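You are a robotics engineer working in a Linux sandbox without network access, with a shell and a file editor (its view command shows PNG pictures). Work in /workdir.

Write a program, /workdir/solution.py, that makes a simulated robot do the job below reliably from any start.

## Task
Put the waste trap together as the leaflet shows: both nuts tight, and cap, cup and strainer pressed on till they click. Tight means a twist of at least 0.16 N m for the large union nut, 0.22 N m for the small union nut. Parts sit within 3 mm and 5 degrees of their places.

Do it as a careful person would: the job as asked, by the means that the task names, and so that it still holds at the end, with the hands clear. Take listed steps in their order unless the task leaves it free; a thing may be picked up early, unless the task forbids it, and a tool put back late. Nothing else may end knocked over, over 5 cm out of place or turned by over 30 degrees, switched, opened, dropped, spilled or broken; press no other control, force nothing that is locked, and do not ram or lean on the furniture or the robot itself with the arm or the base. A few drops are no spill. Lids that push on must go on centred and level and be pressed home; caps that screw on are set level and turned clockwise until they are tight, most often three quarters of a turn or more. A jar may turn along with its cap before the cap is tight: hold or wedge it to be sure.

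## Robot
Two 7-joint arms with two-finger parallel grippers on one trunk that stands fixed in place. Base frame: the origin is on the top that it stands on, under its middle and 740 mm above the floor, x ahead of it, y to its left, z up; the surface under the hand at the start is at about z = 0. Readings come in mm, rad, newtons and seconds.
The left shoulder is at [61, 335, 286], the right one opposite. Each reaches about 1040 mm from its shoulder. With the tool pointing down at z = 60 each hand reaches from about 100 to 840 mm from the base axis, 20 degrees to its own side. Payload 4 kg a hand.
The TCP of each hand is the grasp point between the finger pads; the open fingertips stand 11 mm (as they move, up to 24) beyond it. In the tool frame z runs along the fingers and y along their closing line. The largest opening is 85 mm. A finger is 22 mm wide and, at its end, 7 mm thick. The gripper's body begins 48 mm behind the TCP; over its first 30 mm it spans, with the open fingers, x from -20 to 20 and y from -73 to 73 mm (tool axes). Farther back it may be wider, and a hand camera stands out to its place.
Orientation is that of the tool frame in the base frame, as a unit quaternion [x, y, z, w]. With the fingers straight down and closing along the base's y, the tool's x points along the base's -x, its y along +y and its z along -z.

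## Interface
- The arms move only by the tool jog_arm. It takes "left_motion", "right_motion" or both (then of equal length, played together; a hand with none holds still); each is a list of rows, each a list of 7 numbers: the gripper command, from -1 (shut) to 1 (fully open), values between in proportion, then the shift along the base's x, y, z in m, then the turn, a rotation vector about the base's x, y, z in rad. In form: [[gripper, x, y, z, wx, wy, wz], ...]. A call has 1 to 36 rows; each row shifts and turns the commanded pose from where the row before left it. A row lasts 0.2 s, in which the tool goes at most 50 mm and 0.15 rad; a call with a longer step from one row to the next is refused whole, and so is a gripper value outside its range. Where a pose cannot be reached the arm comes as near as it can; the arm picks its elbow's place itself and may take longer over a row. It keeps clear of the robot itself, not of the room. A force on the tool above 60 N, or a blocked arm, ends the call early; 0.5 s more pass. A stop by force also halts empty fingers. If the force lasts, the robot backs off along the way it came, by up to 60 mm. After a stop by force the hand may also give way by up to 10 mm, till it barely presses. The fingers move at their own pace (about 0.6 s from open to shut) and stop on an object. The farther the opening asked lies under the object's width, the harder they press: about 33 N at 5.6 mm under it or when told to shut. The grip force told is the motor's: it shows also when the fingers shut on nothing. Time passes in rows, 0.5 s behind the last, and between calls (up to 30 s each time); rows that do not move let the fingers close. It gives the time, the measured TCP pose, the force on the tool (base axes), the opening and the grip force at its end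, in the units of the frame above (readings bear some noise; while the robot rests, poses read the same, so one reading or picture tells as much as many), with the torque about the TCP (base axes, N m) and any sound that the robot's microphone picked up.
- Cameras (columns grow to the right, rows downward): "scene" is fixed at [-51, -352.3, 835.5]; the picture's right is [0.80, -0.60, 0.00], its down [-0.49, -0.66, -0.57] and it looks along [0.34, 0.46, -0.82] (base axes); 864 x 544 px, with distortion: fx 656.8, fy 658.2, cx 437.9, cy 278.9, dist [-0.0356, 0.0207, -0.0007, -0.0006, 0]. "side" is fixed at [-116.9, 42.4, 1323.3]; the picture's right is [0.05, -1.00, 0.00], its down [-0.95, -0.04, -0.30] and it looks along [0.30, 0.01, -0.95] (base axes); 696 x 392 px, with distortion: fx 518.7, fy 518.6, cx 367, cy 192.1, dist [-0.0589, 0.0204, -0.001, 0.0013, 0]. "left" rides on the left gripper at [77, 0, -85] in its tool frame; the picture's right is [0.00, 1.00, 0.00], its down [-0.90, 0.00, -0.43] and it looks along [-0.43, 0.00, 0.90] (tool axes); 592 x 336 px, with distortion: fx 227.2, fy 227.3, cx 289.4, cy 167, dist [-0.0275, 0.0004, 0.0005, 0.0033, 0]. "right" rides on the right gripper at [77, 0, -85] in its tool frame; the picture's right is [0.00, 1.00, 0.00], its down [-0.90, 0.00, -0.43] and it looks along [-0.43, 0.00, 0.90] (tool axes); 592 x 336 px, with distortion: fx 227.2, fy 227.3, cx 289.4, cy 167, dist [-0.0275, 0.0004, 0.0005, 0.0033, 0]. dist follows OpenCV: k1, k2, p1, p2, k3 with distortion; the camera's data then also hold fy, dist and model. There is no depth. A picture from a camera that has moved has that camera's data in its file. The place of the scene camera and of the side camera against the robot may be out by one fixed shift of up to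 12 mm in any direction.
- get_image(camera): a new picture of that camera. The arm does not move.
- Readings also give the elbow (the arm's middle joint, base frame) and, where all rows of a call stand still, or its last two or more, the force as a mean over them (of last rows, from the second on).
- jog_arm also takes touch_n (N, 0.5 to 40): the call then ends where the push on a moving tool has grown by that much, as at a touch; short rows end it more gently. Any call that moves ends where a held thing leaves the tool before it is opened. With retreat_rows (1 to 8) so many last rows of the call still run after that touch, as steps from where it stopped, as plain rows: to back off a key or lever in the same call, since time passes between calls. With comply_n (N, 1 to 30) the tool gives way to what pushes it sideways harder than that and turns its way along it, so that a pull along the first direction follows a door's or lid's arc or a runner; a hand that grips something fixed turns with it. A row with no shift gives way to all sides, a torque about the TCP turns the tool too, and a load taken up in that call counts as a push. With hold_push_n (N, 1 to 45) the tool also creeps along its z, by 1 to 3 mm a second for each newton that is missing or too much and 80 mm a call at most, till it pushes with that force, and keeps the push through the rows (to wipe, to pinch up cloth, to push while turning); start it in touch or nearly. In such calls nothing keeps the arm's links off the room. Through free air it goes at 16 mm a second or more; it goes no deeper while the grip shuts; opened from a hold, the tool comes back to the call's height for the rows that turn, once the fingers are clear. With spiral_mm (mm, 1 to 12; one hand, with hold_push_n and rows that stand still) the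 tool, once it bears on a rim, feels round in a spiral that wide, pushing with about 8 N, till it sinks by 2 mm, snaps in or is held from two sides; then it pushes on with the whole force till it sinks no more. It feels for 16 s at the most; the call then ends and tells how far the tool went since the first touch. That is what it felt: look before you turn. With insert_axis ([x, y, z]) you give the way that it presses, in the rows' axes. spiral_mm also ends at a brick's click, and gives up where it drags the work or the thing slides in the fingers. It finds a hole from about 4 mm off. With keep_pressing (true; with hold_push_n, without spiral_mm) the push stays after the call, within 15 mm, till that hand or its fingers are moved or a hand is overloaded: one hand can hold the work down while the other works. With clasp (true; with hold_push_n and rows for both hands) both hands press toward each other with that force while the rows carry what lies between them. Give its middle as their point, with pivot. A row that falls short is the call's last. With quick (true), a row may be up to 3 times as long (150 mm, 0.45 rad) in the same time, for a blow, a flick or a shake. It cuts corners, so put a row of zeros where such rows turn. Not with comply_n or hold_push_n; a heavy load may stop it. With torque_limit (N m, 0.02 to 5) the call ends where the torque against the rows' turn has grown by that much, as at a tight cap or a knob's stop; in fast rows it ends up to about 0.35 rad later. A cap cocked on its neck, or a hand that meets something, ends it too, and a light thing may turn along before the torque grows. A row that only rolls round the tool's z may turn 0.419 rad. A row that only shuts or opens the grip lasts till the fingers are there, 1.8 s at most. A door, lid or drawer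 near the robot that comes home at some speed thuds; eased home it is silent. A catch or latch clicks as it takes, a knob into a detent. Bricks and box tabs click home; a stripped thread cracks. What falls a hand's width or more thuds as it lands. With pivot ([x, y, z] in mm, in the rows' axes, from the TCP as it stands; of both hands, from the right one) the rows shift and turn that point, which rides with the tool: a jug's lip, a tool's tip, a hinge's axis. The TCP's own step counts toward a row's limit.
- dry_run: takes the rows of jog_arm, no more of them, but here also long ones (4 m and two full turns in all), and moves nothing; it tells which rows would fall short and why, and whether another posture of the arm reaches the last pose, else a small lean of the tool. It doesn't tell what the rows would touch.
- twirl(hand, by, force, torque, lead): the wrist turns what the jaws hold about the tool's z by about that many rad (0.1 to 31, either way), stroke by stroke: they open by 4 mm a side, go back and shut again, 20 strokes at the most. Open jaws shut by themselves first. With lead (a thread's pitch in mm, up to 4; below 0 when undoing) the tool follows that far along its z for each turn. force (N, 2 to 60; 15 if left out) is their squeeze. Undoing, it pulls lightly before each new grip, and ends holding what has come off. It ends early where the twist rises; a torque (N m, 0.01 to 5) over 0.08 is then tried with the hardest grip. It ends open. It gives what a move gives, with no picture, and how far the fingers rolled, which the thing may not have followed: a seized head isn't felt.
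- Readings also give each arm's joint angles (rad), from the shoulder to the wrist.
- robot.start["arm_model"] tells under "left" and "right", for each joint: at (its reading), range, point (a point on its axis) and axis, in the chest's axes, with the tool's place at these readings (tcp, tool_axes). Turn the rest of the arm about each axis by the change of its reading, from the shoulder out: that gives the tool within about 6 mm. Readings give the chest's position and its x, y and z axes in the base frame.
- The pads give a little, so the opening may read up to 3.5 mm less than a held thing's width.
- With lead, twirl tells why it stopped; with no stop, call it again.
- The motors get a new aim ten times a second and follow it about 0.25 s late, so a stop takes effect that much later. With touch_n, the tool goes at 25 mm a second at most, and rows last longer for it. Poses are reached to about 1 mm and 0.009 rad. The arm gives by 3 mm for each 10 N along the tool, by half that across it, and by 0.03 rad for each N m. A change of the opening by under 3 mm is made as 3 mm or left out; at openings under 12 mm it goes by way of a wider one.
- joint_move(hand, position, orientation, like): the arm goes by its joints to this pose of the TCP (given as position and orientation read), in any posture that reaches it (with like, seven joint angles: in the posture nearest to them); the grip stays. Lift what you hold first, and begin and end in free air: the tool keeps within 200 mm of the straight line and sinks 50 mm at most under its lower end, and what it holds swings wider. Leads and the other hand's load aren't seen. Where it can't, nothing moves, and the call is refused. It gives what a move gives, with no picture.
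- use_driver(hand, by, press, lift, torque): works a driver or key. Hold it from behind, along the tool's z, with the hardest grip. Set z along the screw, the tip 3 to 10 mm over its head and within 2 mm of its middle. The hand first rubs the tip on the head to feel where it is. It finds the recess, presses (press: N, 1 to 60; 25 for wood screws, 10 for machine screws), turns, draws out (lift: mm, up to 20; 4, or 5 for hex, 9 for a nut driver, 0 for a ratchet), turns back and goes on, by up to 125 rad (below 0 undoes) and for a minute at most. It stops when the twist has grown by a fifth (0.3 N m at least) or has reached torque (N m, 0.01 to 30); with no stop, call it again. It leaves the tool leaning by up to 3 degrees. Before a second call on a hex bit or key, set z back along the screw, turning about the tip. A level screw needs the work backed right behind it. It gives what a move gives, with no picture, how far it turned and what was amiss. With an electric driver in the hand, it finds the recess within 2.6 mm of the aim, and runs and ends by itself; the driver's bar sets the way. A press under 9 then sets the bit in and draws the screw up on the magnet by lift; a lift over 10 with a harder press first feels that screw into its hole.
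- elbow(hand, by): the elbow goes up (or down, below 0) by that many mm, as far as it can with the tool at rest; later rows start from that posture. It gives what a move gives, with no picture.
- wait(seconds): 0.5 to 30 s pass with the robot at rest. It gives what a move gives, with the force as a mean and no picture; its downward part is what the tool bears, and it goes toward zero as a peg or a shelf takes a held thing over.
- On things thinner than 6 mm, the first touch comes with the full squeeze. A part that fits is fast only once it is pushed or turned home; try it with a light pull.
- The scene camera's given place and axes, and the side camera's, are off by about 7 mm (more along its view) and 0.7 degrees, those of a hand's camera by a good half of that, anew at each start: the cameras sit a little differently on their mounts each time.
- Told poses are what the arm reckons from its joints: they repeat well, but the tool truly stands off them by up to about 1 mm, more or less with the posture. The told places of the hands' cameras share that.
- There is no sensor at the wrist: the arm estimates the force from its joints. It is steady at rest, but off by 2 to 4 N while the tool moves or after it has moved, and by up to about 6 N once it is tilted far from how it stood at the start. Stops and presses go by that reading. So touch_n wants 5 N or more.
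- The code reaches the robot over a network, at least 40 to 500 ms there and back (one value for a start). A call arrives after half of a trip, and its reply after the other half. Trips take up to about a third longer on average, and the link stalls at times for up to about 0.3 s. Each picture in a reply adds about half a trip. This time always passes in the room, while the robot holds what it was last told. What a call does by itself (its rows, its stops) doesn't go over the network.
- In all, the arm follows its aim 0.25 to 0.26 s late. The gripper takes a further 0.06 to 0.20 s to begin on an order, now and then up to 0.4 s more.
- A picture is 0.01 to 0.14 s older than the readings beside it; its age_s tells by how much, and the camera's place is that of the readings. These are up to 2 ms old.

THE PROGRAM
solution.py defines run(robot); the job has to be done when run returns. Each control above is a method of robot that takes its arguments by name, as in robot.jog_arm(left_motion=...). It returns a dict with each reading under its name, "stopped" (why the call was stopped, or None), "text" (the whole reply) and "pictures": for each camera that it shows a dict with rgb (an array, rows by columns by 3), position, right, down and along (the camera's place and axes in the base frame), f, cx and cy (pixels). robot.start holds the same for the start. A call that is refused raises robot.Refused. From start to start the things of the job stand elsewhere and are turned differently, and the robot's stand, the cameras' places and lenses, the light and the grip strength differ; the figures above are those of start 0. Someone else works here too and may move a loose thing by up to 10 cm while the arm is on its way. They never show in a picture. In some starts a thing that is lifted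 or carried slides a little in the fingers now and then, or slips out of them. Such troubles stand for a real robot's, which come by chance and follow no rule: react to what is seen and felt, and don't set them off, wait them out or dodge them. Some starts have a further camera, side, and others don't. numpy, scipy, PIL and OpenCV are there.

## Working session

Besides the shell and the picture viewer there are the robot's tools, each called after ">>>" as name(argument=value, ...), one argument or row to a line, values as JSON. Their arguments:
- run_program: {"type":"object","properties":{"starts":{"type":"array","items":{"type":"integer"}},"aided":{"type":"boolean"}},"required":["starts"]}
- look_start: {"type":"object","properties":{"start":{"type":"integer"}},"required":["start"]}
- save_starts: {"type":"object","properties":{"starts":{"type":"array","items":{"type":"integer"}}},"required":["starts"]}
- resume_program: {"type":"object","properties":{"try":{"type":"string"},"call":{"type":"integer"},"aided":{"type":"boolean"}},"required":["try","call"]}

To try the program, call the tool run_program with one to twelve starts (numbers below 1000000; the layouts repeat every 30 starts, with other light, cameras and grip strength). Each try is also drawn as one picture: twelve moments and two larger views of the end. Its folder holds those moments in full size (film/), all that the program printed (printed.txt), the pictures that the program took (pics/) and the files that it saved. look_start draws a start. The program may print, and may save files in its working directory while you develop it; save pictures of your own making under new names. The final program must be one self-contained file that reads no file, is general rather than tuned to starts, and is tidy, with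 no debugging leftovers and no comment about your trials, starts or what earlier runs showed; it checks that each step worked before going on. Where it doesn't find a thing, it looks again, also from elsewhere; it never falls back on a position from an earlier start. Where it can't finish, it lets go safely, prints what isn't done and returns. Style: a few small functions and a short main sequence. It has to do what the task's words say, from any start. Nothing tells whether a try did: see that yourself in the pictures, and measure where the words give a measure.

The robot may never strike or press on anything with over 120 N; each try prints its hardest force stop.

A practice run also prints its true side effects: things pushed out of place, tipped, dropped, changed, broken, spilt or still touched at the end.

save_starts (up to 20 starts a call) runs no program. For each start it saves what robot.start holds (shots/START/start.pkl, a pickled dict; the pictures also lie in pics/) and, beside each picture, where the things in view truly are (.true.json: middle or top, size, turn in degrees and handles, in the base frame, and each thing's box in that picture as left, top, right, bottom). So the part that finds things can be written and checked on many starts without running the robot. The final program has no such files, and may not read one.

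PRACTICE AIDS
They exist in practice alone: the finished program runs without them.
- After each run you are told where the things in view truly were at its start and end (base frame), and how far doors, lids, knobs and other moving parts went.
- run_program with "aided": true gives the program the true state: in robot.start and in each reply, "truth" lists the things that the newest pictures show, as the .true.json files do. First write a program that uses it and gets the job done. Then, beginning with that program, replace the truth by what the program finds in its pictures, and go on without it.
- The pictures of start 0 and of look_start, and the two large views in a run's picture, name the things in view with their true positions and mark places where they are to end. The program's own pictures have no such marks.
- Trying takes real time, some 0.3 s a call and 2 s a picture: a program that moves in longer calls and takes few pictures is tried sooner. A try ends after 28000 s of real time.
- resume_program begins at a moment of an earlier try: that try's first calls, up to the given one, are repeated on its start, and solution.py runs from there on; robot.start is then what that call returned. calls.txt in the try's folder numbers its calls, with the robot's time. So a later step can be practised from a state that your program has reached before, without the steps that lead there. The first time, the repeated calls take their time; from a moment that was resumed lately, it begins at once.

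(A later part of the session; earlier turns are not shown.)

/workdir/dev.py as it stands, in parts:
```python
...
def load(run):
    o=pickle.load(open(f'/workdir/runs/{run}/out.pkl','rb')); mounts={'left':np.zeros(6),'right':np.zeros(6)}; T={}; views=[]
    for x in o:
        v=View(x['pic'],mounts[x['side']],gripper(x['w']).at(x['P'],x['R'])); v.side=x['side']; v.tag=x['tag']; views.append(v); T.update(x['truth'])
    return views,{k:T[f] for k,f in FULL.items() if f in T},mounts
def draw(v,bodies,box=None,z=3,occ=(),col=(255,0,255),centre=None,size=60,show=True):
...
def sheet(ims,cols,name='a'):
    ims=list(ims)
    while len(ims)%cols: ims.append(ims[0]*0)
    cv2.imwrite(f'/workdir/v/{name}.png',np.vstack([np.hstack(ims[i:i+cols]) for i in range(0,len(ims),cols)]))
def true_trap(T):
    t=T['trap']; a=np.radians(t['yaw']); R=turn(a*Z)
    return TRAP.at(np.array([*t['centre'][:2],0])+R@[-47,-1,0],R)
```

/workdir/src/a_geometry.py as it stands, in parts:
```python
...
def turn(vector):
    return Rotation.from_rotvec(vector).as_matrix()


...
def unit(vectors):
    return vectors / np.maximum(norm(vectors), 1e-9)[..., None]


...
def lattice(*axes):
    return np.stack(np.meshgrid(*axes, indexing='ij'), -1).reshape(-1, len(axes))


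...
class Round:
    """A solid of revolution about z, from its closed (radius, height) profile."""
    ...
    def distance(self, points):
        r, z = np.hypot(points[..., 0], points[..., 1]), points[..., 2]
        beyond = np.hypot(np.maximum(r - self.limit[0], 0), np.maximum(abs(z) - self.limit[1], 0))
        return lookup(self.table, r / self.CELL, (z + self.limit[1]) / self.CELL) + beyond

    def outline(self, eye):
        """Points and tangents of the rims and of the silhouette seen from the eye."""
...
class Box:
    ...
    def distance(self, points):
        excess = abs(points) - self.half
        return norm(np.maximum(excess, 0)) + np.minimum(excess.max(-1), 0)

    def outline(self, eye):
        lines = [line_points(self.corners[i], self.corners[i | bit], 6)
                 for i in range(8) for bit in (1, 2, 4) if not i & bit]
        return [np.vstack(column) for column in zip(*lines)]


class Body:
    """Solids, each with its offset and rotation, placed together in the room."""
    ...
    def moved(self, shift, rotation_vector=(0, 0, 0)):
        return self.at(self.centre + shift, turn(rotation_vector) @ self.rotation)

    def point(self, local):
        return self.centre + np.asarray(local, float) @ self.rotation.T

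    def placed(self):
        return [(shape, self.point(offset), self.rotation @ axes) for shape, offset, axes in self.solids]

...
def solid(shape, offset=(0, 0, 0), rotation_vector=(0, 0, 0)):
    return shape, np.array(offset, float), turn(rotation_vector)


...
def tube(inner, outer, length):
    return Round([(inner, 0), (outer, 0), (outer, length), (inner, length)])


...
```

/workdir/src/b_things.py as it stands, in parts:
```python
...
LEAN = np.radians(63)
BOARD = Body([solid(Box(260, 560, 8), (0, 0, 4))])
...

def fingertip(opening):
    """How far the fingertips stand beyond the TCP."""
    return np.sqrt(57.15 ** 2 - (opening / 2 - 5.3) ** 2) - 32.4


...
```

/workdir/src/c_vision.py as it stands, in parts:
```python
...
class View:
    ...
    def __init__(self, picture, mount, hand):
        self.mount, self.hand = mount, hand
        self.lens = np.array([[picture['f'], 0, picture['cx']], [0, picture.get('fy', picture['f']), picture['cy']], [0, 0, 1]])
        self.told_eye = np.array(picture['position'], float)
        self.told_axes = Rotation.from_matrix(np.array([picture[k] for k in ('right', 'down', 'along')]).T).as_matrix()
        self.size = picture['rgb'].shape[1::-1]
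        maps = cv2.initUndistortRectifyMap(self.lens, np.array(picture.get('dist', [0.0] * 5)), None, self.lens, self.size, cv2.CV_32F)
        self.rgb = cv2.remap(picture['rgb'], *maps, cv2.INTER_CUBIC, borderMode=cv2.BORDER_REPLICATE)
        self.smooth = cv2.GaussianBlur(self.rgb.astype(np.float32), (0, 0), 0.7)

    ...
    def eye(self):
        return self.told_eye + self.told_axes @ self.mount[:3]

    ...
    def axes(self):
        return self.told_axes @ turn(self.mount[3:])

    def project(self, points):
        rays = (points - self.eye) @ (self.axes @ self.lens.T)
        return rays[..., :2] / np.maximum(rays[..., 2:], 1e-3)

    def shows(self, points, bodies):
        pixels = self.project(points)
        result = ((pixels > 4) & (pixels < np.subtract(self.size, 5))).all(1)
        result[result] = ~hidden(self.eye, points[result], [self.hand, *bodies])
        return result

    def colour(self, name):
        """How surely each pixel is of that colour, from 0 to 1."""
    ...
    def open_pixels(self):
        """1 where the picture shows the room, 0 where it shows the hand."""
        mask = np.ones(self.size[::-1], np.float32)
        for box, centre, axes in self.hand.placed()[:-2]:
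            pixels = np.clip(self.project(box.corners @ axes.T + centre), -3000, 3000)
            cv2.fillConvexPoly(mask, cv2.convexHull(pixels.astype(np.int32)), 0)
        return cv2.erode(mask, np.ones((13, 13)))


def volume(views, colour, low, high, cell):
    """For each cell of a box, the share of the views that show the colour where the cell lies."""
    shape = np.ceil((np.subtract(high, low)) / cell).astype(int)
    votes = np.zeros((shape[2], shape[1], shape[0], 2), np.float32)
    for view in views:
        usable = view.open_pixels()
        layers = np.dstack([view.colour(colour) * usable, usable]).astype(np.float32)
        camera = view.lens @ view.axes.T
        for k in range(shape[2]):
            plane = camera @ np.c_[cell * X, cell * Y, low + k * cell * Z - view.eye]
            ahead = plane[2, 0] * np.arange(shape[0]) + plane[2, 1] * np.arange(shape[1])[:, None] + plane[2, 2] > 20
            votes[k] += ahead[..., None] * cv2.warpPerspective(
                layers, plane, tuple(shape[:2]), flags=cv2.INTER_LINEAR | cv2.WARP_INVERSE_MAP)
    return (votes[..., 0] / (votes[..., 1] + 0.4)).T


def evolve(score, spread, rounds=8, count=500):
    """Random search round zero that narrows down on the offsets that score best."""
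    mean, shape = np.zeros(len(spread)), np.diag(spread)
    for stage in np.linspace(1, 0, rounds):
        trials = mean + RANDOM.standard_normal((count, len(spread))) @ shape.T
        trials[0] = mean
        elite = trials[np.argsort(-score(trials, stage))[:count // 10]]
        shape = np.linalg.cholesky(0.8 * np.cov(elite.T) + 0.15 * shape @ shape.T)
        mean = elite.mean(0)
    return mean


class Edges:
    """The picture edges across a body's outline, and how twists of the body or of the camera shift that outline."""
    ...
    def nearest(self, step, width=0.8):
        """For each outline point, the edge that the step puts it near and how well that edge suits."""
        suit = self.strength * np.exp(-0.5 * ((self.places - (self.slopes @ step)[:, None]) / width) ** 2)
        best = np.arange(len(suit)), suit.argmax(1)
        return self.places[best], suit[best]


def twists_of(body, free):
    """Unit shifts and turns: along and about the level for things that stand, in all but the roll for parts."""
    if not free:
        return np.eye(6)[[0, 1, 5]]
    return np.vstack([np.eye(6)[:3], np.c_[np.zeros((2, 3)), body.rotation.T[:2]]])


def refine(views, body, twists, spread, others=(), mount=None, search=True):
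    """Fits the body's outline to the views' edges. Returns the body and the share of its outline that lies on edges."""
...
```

View /workdir/v/a.png

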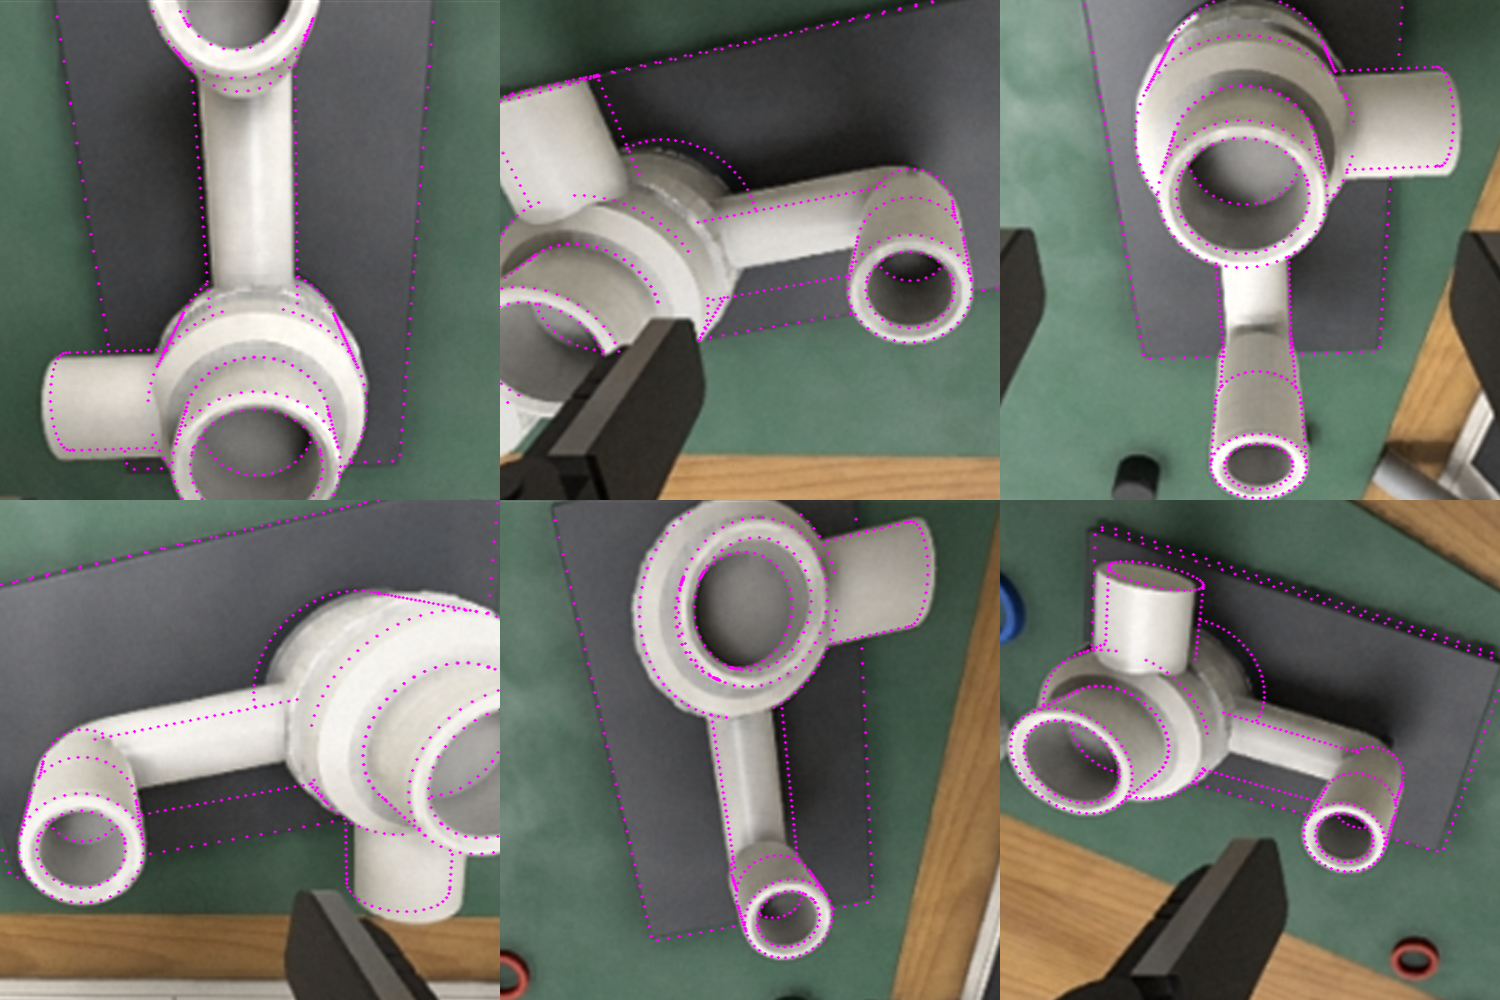

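```bash
cd /workdir; python3 - <<'EOF'
s=open('src/c_vision.py').read()
s=s.replace("self.mount, self.hand = mount, hand","self.mount, self.hand = mount, Body(hand.solids[:-2], hand.centre, hand.rotation)").replace("self.hand.placed()[:-2]","self.hand.placed()")
open('src/c_vision.py','w').write(s)
EOF
cat > dims.py <<'EOF'
from dev import *
def fitdims(build,p,sets,free,sig=1.0,iters=6,reach=3,width=0.8,mount=False,zfix=False):
    """sets: list of dict(views, body, others). build(p)->Body. Joint fit of dims and poses (and mounts)."""
    keys=list(p); p=dict(p); p0=dict(p)
    for it in range(iters):
        B=build(p); Bs=[build({**p,k:p[k]+1e-3}) for k in keys]; blocks=[]
        for s in sets:
            b=s['body']=B.at(s['body'].centre,s['body'].rotation); tw=twists_of(b,free) if not zfix else np.eye(6)[:2]
            e=Edges(s['views'],b,s.get('others',()),tw,mount,reach); D=[]
            for v in s['views']:
                P,T_=b.outline(v.eye); sh=v.shows(P,[b,*s.get('others',())]); px=v.project(P[sh]); n=unit(v.project(P[sh]+0.1*T_[sh])-px)[:,::-1]*[1,-1]; cols=[]
                for b2 in Bs:
                    P2,_=b2.at(b.centre,b.rotation).outline(v.eye)
                    cols.append(((v.project(P2[sh])-px)*n).sum(1)*1e3 if len(P2)==len(P) else 0*px[:,0])
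                D.append(np.array(cols).T)
            e.slopes=np.c_[e.slopes,np.clip(np.vstack(D),-5,5)]; blocks.append((e,tw))
        k=blocks[0][0].slopes.shape[1]-len(keys); N=k*len(sets)+len(keys); x=np.zeros(N)
        for _ in range(5):
            H=np.eye(N)*1e-2; g=np.zeros(N); H[-len(keys):,-len(keys):]=np.eye(len(keys))/sig**2; g[-len(keys):]=[(p0[q]-p[q])/sig**2 for q in keys]; qs=[]
            for i,(e,tw) in enumerate(blocks):
                idx=np.r_[i*k:(i+1)*k,N-len(keys):N]; pl,w=e.nearest(x[idx],width); W=e.slopes.T*w
                H[np.ix_(idx,idx)]+=W@e.slopes; g[idx]+=W@pl; qs.append(e.nearest(x[idx],0.6)[1].mean())
            x=np.linalg.solve(H,g)
        for i,(s,(e,tw)) in enumerate(zip(sets,blocks)):
            t=x[i*k:i*k+len(tw)]@tw; s['body']=s['body'].moved(t[:3],t[3:])
            if mount: s['views'][0].mount+=x[i*k+len(tw):(i+1)*k]
        for q,d in zip(keys,x[-len(keys):]): p[q]+=d
        if it in (0,iters-1): print({q:round(float(v),2) for q,v in p.items()},np.mean(qs).round(3))
    for s in sets: s['body']=build(p).at(s['body'].centre,s['body'].rotation)
    return p
EOF
cat > t2.py <<'EOF'
from dims import *
def build(p):
    g=type('P',(),p)
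    return Body([solid(Round([(g.bi,0),(g.bo,0),(g.bo,25),(g.bi,25)]),(0,0,100.5)),
      solid(Round([(g.si,0),(g.so,0),(g.so,25),(g.si,25)]),(g.sp,0,100.5)),
      solid(Box(g.pl,g.pw,g.pz-8),(g.px,g.py,(g.pz+8)/2)),
      solid(Round([(0,0),(g.r3,0),(g.r3,g.z3-16),(g.r2,g.z2-16),(g.r1,g.z1-16),(20,72),(0,72)]),(0,0,52)),
      solid(rod(g.ar,100),(50,0,g.az),np.pi/2*Y), solid(rod(g.vr,30),(100,0,73)),
      solid(rod(g.tr,g.tl),(0,g.tl/2,g.tz),np.pi/2*X)])
p=dict(bi=16.6,bo=21.1,si=11.1,so=15.6,sp=100,pl=200.5,pw=120.5,pz=16,px=45,py=0,r3=31.1,z3=66,r2=31.2,z2=78,r1=25.2,z1=84,ar=12.1,az=60,vr=14.1,tr=17.1,tl=62,tz=62)
sets=[]; keep={}
for run in ('023_start8','023_start12','023_start17','023_start11'):
    views,T,m=load(run); t0=true_trap(T); keep[run]=T
    for side in m:
        vs=[v for v in views if v.side==side]; tr=build(p).at(t0.centre,t0.rotation); tr.seen=2
        for _ in range(2): tr,q=refine(vs,tr,twists_of(tr,False),[4,4,0.04,3,3,3,.01,.01,.01],mount=m[side])
        sets.append(dict(views=vs,body=tr,run=run))
p=fitdims(build,p,sets,False,sig=3,iters=8,reach=5,width=1.3,mount=True)
p=fitdims(build,p,sets,False,sig=3,iters=4,reach=3,width=0.7,mount=True)
for s in sets:
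    b=s['body']; t=keep[s['run']]['trap']
    print(s['run'],((np.array([*t['centre'][:2],0])-b.centre)@b.rotation),np.degrees(np.arctan2(b.rotation[1,0],b.rotation[0,0])).round(2),t['yaw'],s['views'][0].mount*[1,1,1,57,57,57])
sheet([draw(sets[-1]['views'][i],[b],centre=b.point([47,0,70]),size=100,z=2.5) for i in (7,8,9,10,2,3)],3)
EOF
python3 t2.py
```

```text
{'bi': 16.33, 'bo': 21.01, 'si': 10.74, 'so': 15.74, 'sp': 100.03, 'pl': 199.92, 'pw': 117.83, 'pz': 19.81, 'px': 44.62, 'py': -0.02, 'r3': 31.77, 'z3': 66.82, 'r2': 32.16, 'z2': 83.26, 'r1': 25.76, 'z1': 89.3, 'ar': 12.37, 'az': 59.25, 'vr': 15.19, 'tr': 16.17, 'tl': 62.17, 'tz': 69.15} 0.469
{'bi': 16.32, 'bo': 21.01, 'si': 10.74, 'so': 15.73, 'sp': 100.03, 'pl': 199.24, 'pw': 117.46, 'pz': 20.04, 'px': 44.66, 'py': -0.01, 'r3': 31.91, 'z3': 68.02, 'r2': 32.26, 'z2': 84.07, 'r1': 25.82, 'z1': 89.75, 'ar': 12.33, 'az': 58.75, 'vr': 15.35, 'tr': 16.09, 'tl': 62.2, 'tz': 71.08} 0.527
{'bi': 16.27, 'bo': 21.05, 'si': 10.71, 'so': 15.73, 'sp': 100.02, 'pl': 199.62, 'pw': 117.25, 'pz': 19.76, 'px': 44.58, 'py': -0.06, 'r3': 31.88, 'z3': 68.32, 'r2': 32.19, 'z2': 84.27, 'r1': 25.84, 'z1': 90.06, 'ar': 12.27, 'az': 59.57, 'vr': 15.54, 'tr': 16.09, 'tl': 62.15, 'tz': 71.1} 0.532
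{'bi': 16.27, 'bo': 21.05, 'si': 10.71, 'so': 15.73, 'sp': 100.03, 'pl': 199.68, 'pw': 117.23, 'pz': 19.73, 'px': 44.57, 'py': -0.07, 'r3': 31.87, 'z3': 68.25, 'r2': 32.19, 'z2': 84.21, 'r1': 25.83, 'z1': 89.95, 'ar': 12.27, 'az': 59.74, 'vr': 15.63, 'tr': 16.09, 'tl': 62.15, 'tz': 71.1} 0.528
023_start8 [44.03  1.34  0.  ] 172.61 173.0 [-2.91  4.39 -1.62 -0.05 -0.06  0.36]
023_start8 [44.67  1.31  0.  ] 172.66 173.0 [-3.82 -2.52 -4.11 -0.36 -0.1   0.36]
023_start12 [45.67  1.87  0.  ] -12.43 -12.0 [ 0.39  0.99  0.69  0.11  0.48 -0.3 ]
023_start12 [45.1   1.42  0.  ] -12.45 -12.0 [ 2.67 -4.03  5.25  0.18  0.09  0.29]
023_start17 [45.77  2.18  0.  ] -89.34 -89.0 [ 1.74 -2.29 -9.73  0.11 -0.14 -0.17]
023_start17 [45.74  0.87  0.  ] -89.33 -89.0 [ 0.8  -0.51  4.64  0.09  0.38  0.26]
023_start11 [44.97  1.46  0.  ] -77.83 -78.0 [ -0.11   3.01 -12.69  -0.07   0.48  -0.35]
023_start11 [45.02  1.86  0.  ] -77.86 -78.0 [ 0.9   4.85  1.84  0.17  0.1  -0.45]
```

View /workdir/v/a.png

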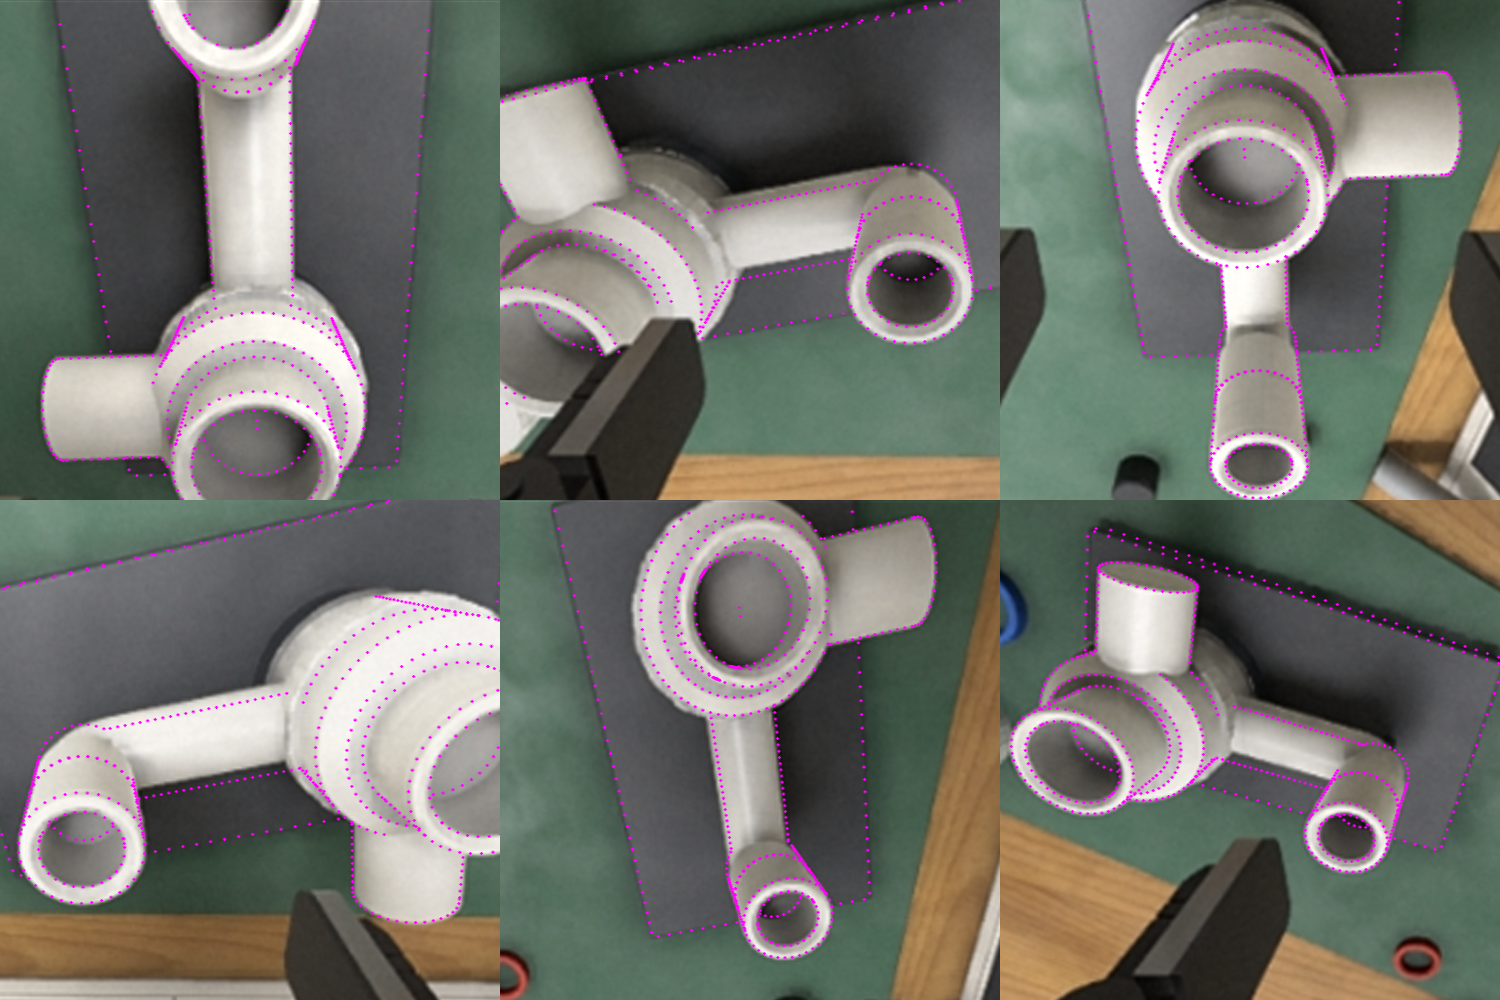

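```bash
cd /workdir; python3 - <<'EOF'
s=open('src/b_things.py').read()
a=s.index("BOARD = "); b=s.index("def fingertip")
s=s[:a]+'''BOARD = Body([solid(Box(260, 560, 8), (0, 0, 4))], seen=1)
LEAFLET = Body([solid(Box(297, 420, 1), 148.5 * np.array([np.cos(LEAN), 0, np.sin(LEAN)]), -LEAN * Y),
                solid(Box(160, 420, 20), (90, 0, 4))], seen=1)
TRAP = Body([
    solid(tube(16.3, 21, 25), (0, 0, 100.5)),
    solid(tube(10.7, 15.7, 25), (100, 0, 100.5)),
    solid(rod(16.1, 36), (0, 44, 71), np.pi / 2 * X),
    solid(Box(200, 120, 8), (45, 0, 12)),
    solid(Round([(0, 0), (32, 0), (32, 68), (25.8, 74), (20, 72), (0, 72)]), (0, 0, 52)),
    solid(rod(12.5, 84), (70, 0, 60), np.pi / 2 * Y),
    solid(rod(15, 34), (100, 0, 71))], seen=5)


'''+s[b:]
open('src/b_things.py','w').write(s)
s=open('src/c_vision.py').read()
a=s.index("def volume("); b=s.index("def evolve")
s=s[:a]+'''class Volume:
    """For each cell of a box, the share of the views that show a colour where the cell lies."""

    def __init__(self, views, colour, low, high, cell):
        self.low, self.cell = np.array(low, float), cell
        columns, rows, levels = np.ceil((high - self.low) / cell).astype(int)
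        votes = np.zeros((levels, rows, columns, 2), np.float32)
        for view in views:
            usable = view.open_pixels()
            layers = np.dstack([view.colour(colour) * usable, usable]).astype(np.float32)
            for level in range(levels):
                plane = view.lens @ view.axes.T @ np.c_[cell * X, cell * Y, self.low + level * cell * Z - view.eye]
                ahead = plane[2, 0] * np.arange(columns) + plane[2, 1] * np.arange(rows)[:, None] + plane[2, 2] > 20
                votes[level] += ahead[..., None] * cv2.warpPerspective(
                    layers, plane, (columns, rows), flags=cv2.INTER_LINEAR | cv2.WARP_INVERSE_MAP)
        self.share = np.ascontiguousarray((votes[..., 0] / (votes[..., 1] + 0.4)).T)

    def match(self, template, centres, rotations):
        """For each pose, how much more the colour shows inside the template than round it."""
        points, weights = template
        cells = ((centres - self.low)[:, None] + points @ rotations.transpose(0, 2, 1)) / self.cell + 0.5
        index = np.ravel_multi_index(np.moveaxis(cells.astype(int), 2, 0), self.share.shape, mode='clip')
        return self.share.ravel()[index] ** 2 @ weights


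def template_of(body, low, high, margin, count=120):
    """Points inside the body and in a shell round it, with weights that compare the two."""
    points = RANDOM.uniform(low, high, (60000, 3))
    gap = body.distance(points)
    inside, shell = points[gap < -0.3][:count], points[(gap > margin) & (gap < 2 * margin)][:count]
    return np.vstack([inside, shell]), np.r_[np.full(len(inside), 1 / len(inside)), np.full(len(shell), -1 / len(shell))]


'''+s[b:]
s+='''

def find_standing(views, model, colour, heights):
    """Finds the board, the leaflet or the trap, which stand level, by its colour between two heights."""
    volume = Volume(views, colour, (40, -520, heights[0]), (700, 580, heights[1] + 4), 4)
    template = template_of(model, (-160, -310, heights[0]), (190, 310, heights[1]), 8, 200)

    def score(poses):
        return volume.match(template, poses * [1, 1, 0], turn(poses[:, 2:] * Z))

    poses = lattice(np.arange(130, 620, 16.), np.arange(-260, 330, 16.), np.arange(-np.pi, np.pi, 0.14))
    poses = poses[np.argsort(-np.concatenate([score(some) for some in np.array_split(poses, 30)]))[:40:8]]
    poses = np.array([pose + evolve(lambda trials, _: score(pose + trials), [20, 20, 0.1]) for pose in poses])
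    x, y, yaw = poses[score(poses).argmax()]
    return model.at((x, y, 0), turn(yaw * Z)), score(poses).max()
'''
open('src/c_vision.py','w').write(s)
EOF
cat > t3.py <<'EOF'
from dims import *
yawof=lambda b: np.degrees(np.arctan2(b.rotation[1,0],b.rotation[0,0])).round(2)
out={}
for run in sys.argv[1:]:
    views,T,m=load(run); t=time.time()
    for side in m:
        vs=[v for v in views if v.side==side]
        tr,q0=find_standing([v for v in vs if v.tag=='survey'],TRAP,'neutral',(12,112)); c0=tr.centre; y0=yawof(tr)
        for _ in range(2): tr,q=refine(vs,tr,twists_of(tr,False),[4,4,0.04,3,3,7,.01,.01,.01],mount=m[side])
        print(run,side,c0,y0,round(q0,2),tr.centre,yawof(tr),m[side]*[1,1,1,57,57,57],round(q,3),round(time.time()-t,1))
    b,q0=find_standing(views,BOARD,'green',(4,7)); c0=b.centre; b,q=refine(views,b,twists_of(b,False),[4,4,.02],[tr]); print('board',c0,round(q0,2),b.centre,yawof(b),round(q,2),T['board']['centre'],T['board']['yaw'],round(time.time()-t,1))
    l,q0=find_standing(views,LEAFLET,'neutral',(1,5)); c0=l.centre; l,q=refine(views,l,twists_of(l,False),[4,6,.02],[tr]); print('leaflet',c0,round(q0,2),l.centre,yawof(l),round(q,2),T['leaflet']['centre'],T['leaflet']['yaw'],T['leaflet']['size'],round(time.time()-t,1))
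    out[run]=(m,tr,b,l)
pickle.dump({k:(v[0],*[(b.centre,b.rotation) for b in v[1:]]) for k,v in out.items()},open('scene.pkl','wb'))
sheet([draw(views[i],[tr,b,l],z=1.4) for i in (0,4,5,14)],2)
EOF
python3 t3.py 023_start8 023_start12 023_start17 023_start11
```

```text
023_start8 left [344.11  79.     0.  ] -94.46 0.45 [343.9   70.69   0.  ] -97.01 [-3.11  4.04 -1.63 -0.12  0.01  0.37] 0.324 2.1
023_start8 right [ 550.29 -113.05    0.  ] -153.44 0.37 [ 552.11 -106.81    0.  ] -153.0 [ 1.46 -0.34 -5.42 -0.41  0.12  0.51] 0.119 4.0
board [347.36  86.92   0.  ] 0.58 [348.13  88.49   0.  ] -178.53 0.34 [349.0, 87.0, 12.0] -89.0 5.4
leaflet [511.07  59.45   0.  ] 0.52 [520.07  59.43   0.  ] 1.55 0.32 [611.0, 60.0, 133.0] -89.0 [420.0, 193.0, 265.0] 6.6
023_start12 left [299.76 -19.12   0.  ] -91.43 0.38 [298.56 -18.94   0.  ] -90.91 [ 2.8  -1.11 -9.24 -0.66  0.47 -0.36] 0.122 1.8
023_start12 right [305.55 -11.1    0.  ] 15.42 0.4 [306.83 -12.34   0.  ] 16.18 [ 1.58 -1.68  1.37  0.89 -0.5  -0.14] 0.115 3.6
board [295.08 -14.41   0.  ] 0.55 [291.58 -21.78   0.  ] -179.9 0.23 [295.0, -20.0, 12.0] -90.0 4.8
leaflet [468.54 -70.22   0.  ] 0.52 [471.24 -72.09   0.  ] -2.41 0.28 [564.0, -69.0, 133.0] -91.0 [420.0, 193.0, 265.0] 5.8
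023_start17 left [343.61 -16.49   0.  ] -92.03 0.38 [338.33 -21.24   0.  ] -89.37 [ 1.81 -2.22 -9.64  0.14 -0.15 -0.16] 0.514 1.8
023_start17 right [ 348.42 -115.98    0.  ] 169.05 0.41 [ 348.84 -114.88    0.  ] 170.78 [ 3.41 -5.38  2.08  0.51  0.39  0.03] 0.115 3.7
board [338.01 -66.35   0.  ] 0.56 [338.58 -66.55   0.  ] -179.29 0.31 [340.0, -67.0, 12.0] -89.0 4.9
leaflet [514.51 -77.63   0.  ] 0.49 [524.33 -74.31   0.  ] 0.68 0.35 [615.0, -75.0, 133.0] -91.0 [420.0, 193.0, 265.0] 5.9
023_start11 left [337.8   94.43   0.  ] -0.01 0.34 [349.13  92.68   0.  ] 0.13 [ 0.43 -3.58  3.33 -0.03 -0.59  0.22] 0.149 1.9
023_start11 right [390.13 -15.69   0.  ] -170.35 0.35 [396.29 -15.33   0.  ] -169.06 [-5.22 -1.06  4.67  1.84 -0.82  0.48] 0.119 3.8
board [344.75  23.25   0.  ] 0.41 [342.45  21.8    0.  ] 179.05 0.15 [345.0, 30.0, 12.0] -90.0 5.0
leaflet [502.56   2.42   0.  ] 0.46 [502.83  -3.55   0.  ] -0.98 0.23 [615.0, 30.0, 133.0] -90.0 [420.0, 193.0, 265.0] 6.2
```

View /workdir/v/a.png

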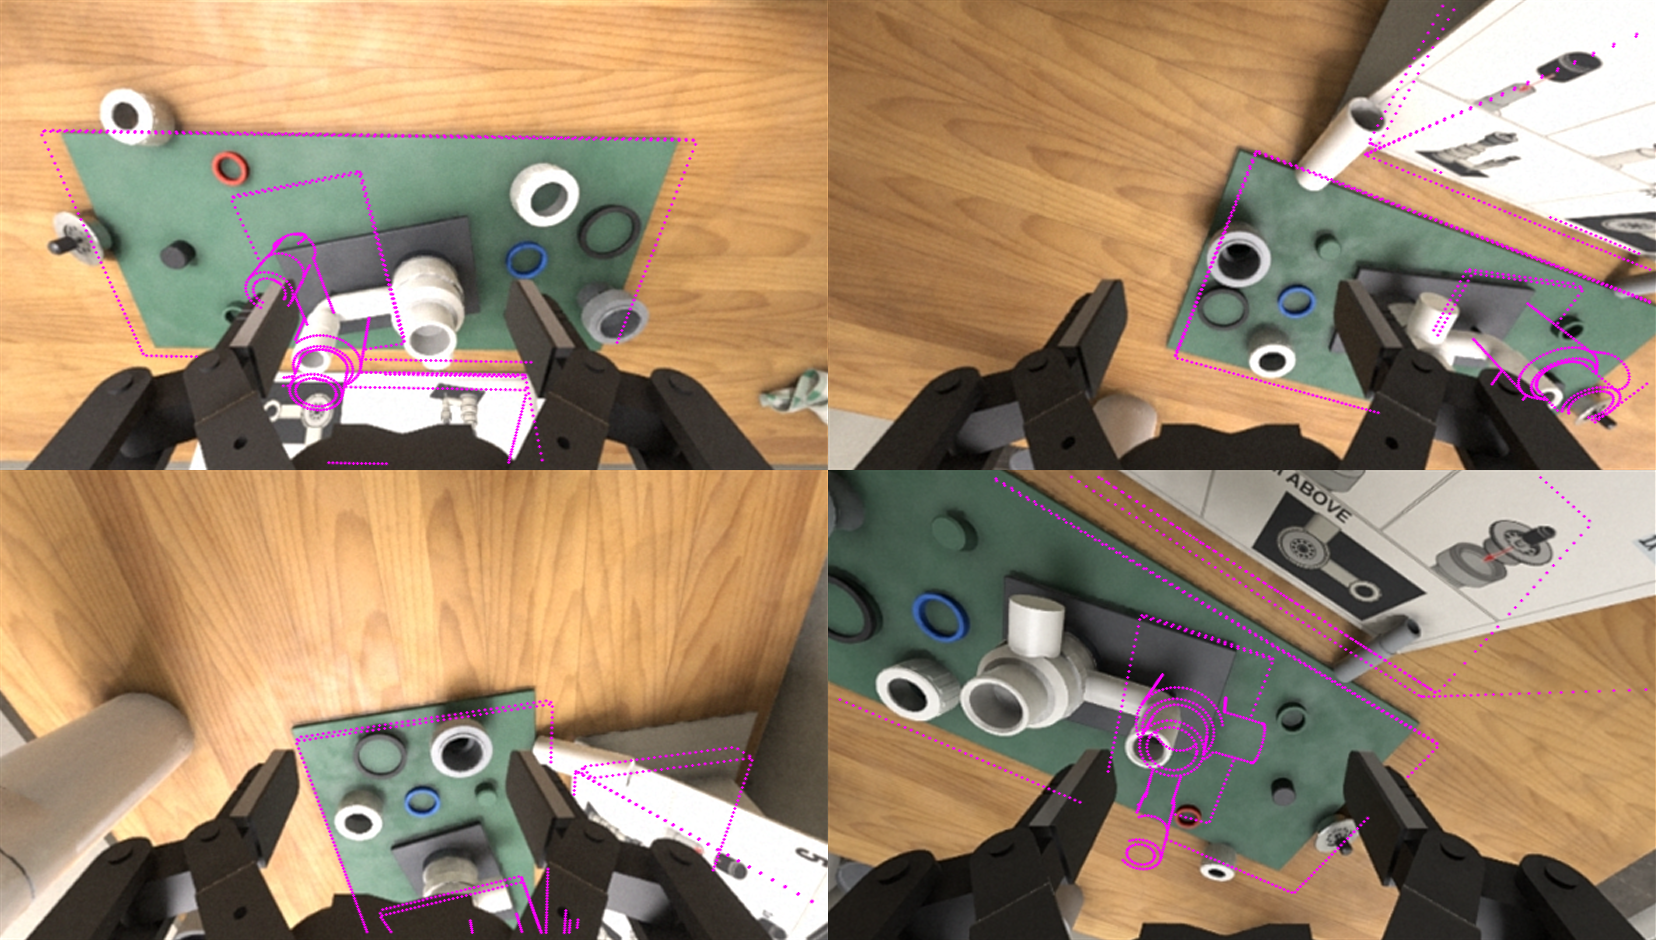

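```bash
cd /workdir; python3 - <<'EOF'
s=open('src/b_things.py').read()
s=s.replace("solid(Box(160, 420, 20), (90, 0, 4))","solid(Box(180, 420, 8), (94, 0, 2))")
open('src/b_things.py','w').write(s)
s=open('src/c_vision.py').read()
a=s.index("def find_standing")
s=s[:a]+'''def find_standing(views, model, colour, levels):
    """Finds the board, the leaflet or the trap, which stand level, by where its colour shows at some heights."""
    volume = Volume(views, colour, (40, -520, levels[0]), (700, 580, levels[-1] + 4), 4)
    layers = [template_of(model, (-160, -310, level), (190, 310, level), 7, 100) for level in levels]
    template = np.vstack([points for points, _ in layers]), np.hstack([weights for _, weights in layers]) / len(levels)

    def score(poses):
        return volume.match(template, poses * [1, 1, 0], turn(poses[:, 2:] * Z))

    poses = lattice(np.arange(130, 620, 14.), np.arange(-260, 330, 14.), np.arange(-np.pi, np.pi, 0.14))
    poses = poses[np.argsort(-np.concatenate([score(some) for some in np.array_split(poses, 30)]))[:8]]
    poses = np.array([pose + evolve(lambda trials, _: score(pose + trials), [15, 15, 0.1], 6, 300) for pose in poses])
    x, y, yaw = poses[score(poses).argmax()]
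    return model.at((x, y, 0), turn(yaw * Z)), score(poses).max()
'''
open('src/c_vision.py','w').write(s)
s=open('t3.py').read()
s=s.replace("(12,112)","(14,74,106)").replace("(4,7)","(7,)").replace("(1,5)","(2,)").replace("[4,6,.02]","[6,8,.02]")
open('t3.py','w').write(s)
EOF
python3 t3.py 023_start8 023_start12 023_start17 023_start11
```

```text
023_start8 left [343.74  71.11   0.  ] 174.7 0.53 [343.77  70.63   0.  ] 172.62 [-3.14  4.78 -1.59  0.07  0.02  0.42] 0.495 2.9
023_start8 right [342.59  71.14   0.  ] 174.34 0.47 [344.42  70.55   0.  ] 172.68 [-3.8  -1.85 -4.03 -0.15 -0.12  0.31] 0.486 5.7
board [350.07  84.53   0.  ] 0.64 [347.94  87.88   0.  ] 1.42 0.47 [349.0, 87.0, 12.0] -89.0 6.5
leaflet [515.02  61.51   0.  ] 0.78 [519.75  57.91   0.  ] 1.34 0.43 [611.0, 60.0, 133.0] -89.0 [420.0, 193.0, 265.0] 7.4
023_start12 left [199.06  17.51   0.  ] -14.11 0.44 [205.05  15.98   0.  ] -12.41 [ 0.29  0.78  0.85  0.04  0.5  -0.34] 0.507 2.7
023_start12 right [202.27  17.51   0.  ] -14.24 0.38 [205.64  16.49   0.  ] -12.48 [ 2.36 -2.68  5.25  0.64  0.19  0.34] 0.516 5.4
board [291.69 -12.94   0.  ] 0.61 [294.06 -21.06   0.  ] -179.91 0.49 [295.0, -20.0, 12.0] -90.0 6.2
leaflet [467.08 -70.56   0.  ] 0.77 [470.07 -68.27   0.  ] -0.69 0.44 [564.0, -69.0, 133.0] -91.0 [420.0, 193.0, 265.0] 7.0
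023_start17 left [336.36 -16.69   0.  ] -88.69 0.5 [338.33 -21.24   0.  ] -89.36 [ 1.79 -2.21 -9.63  0.14 -0.14 -0.15] 0.514 2.6
023_start17 right [340.42 -20.57   0.  ] -90.38 0.49 [339.58 -21.33   0.  ] -89.31 [ 0.82 -0.41  4.79  0.11  0.37  0.24] 0.532 5.2
board [340.04 -62.21   0.  ] 0.55 [339.37 -66.34   0.  ] -179.29 0.51 [340.0, -67.0, 12.0] -89.0 6.1
leaflet [515.34 -67.86   0.  ] 0.77 [523.01 -73.59   0.  ] -0.88 0.4 [615.0, -75.0, 133.0] -91.0 [420.0, 193.0, 265.0] 6.8
023_start11 left [358.84  83.61   0.  ] -80.2 0.47 [358.13  81.66   0.  ] -77.83 [ -0.12   3.27 -12.64   0.01   0.49  -0.33] 0.489 2.9
023_start11 right [358.88  82.02   0.  ] -78.67 0.52 [357.73  81.59   0.  ] -77.88 [ 0.95  4.9   1.99  0.19  0.09 -0.45] 0.518 5.7
board [346.98  26.6    0.  ] 0.65 [343.92  29.96   0.  ] 179.99 0.56 [345.0, 30.0, 12.0] -90.0 6.6
leaflet [516.76  28.56   0.  ] 0.72 [522.28  29.77   0.  ] 0.02 0.49 [615.0, 30.0, 133.0] -90.0 [420.0, 193.0, 265.0] 7.3
```

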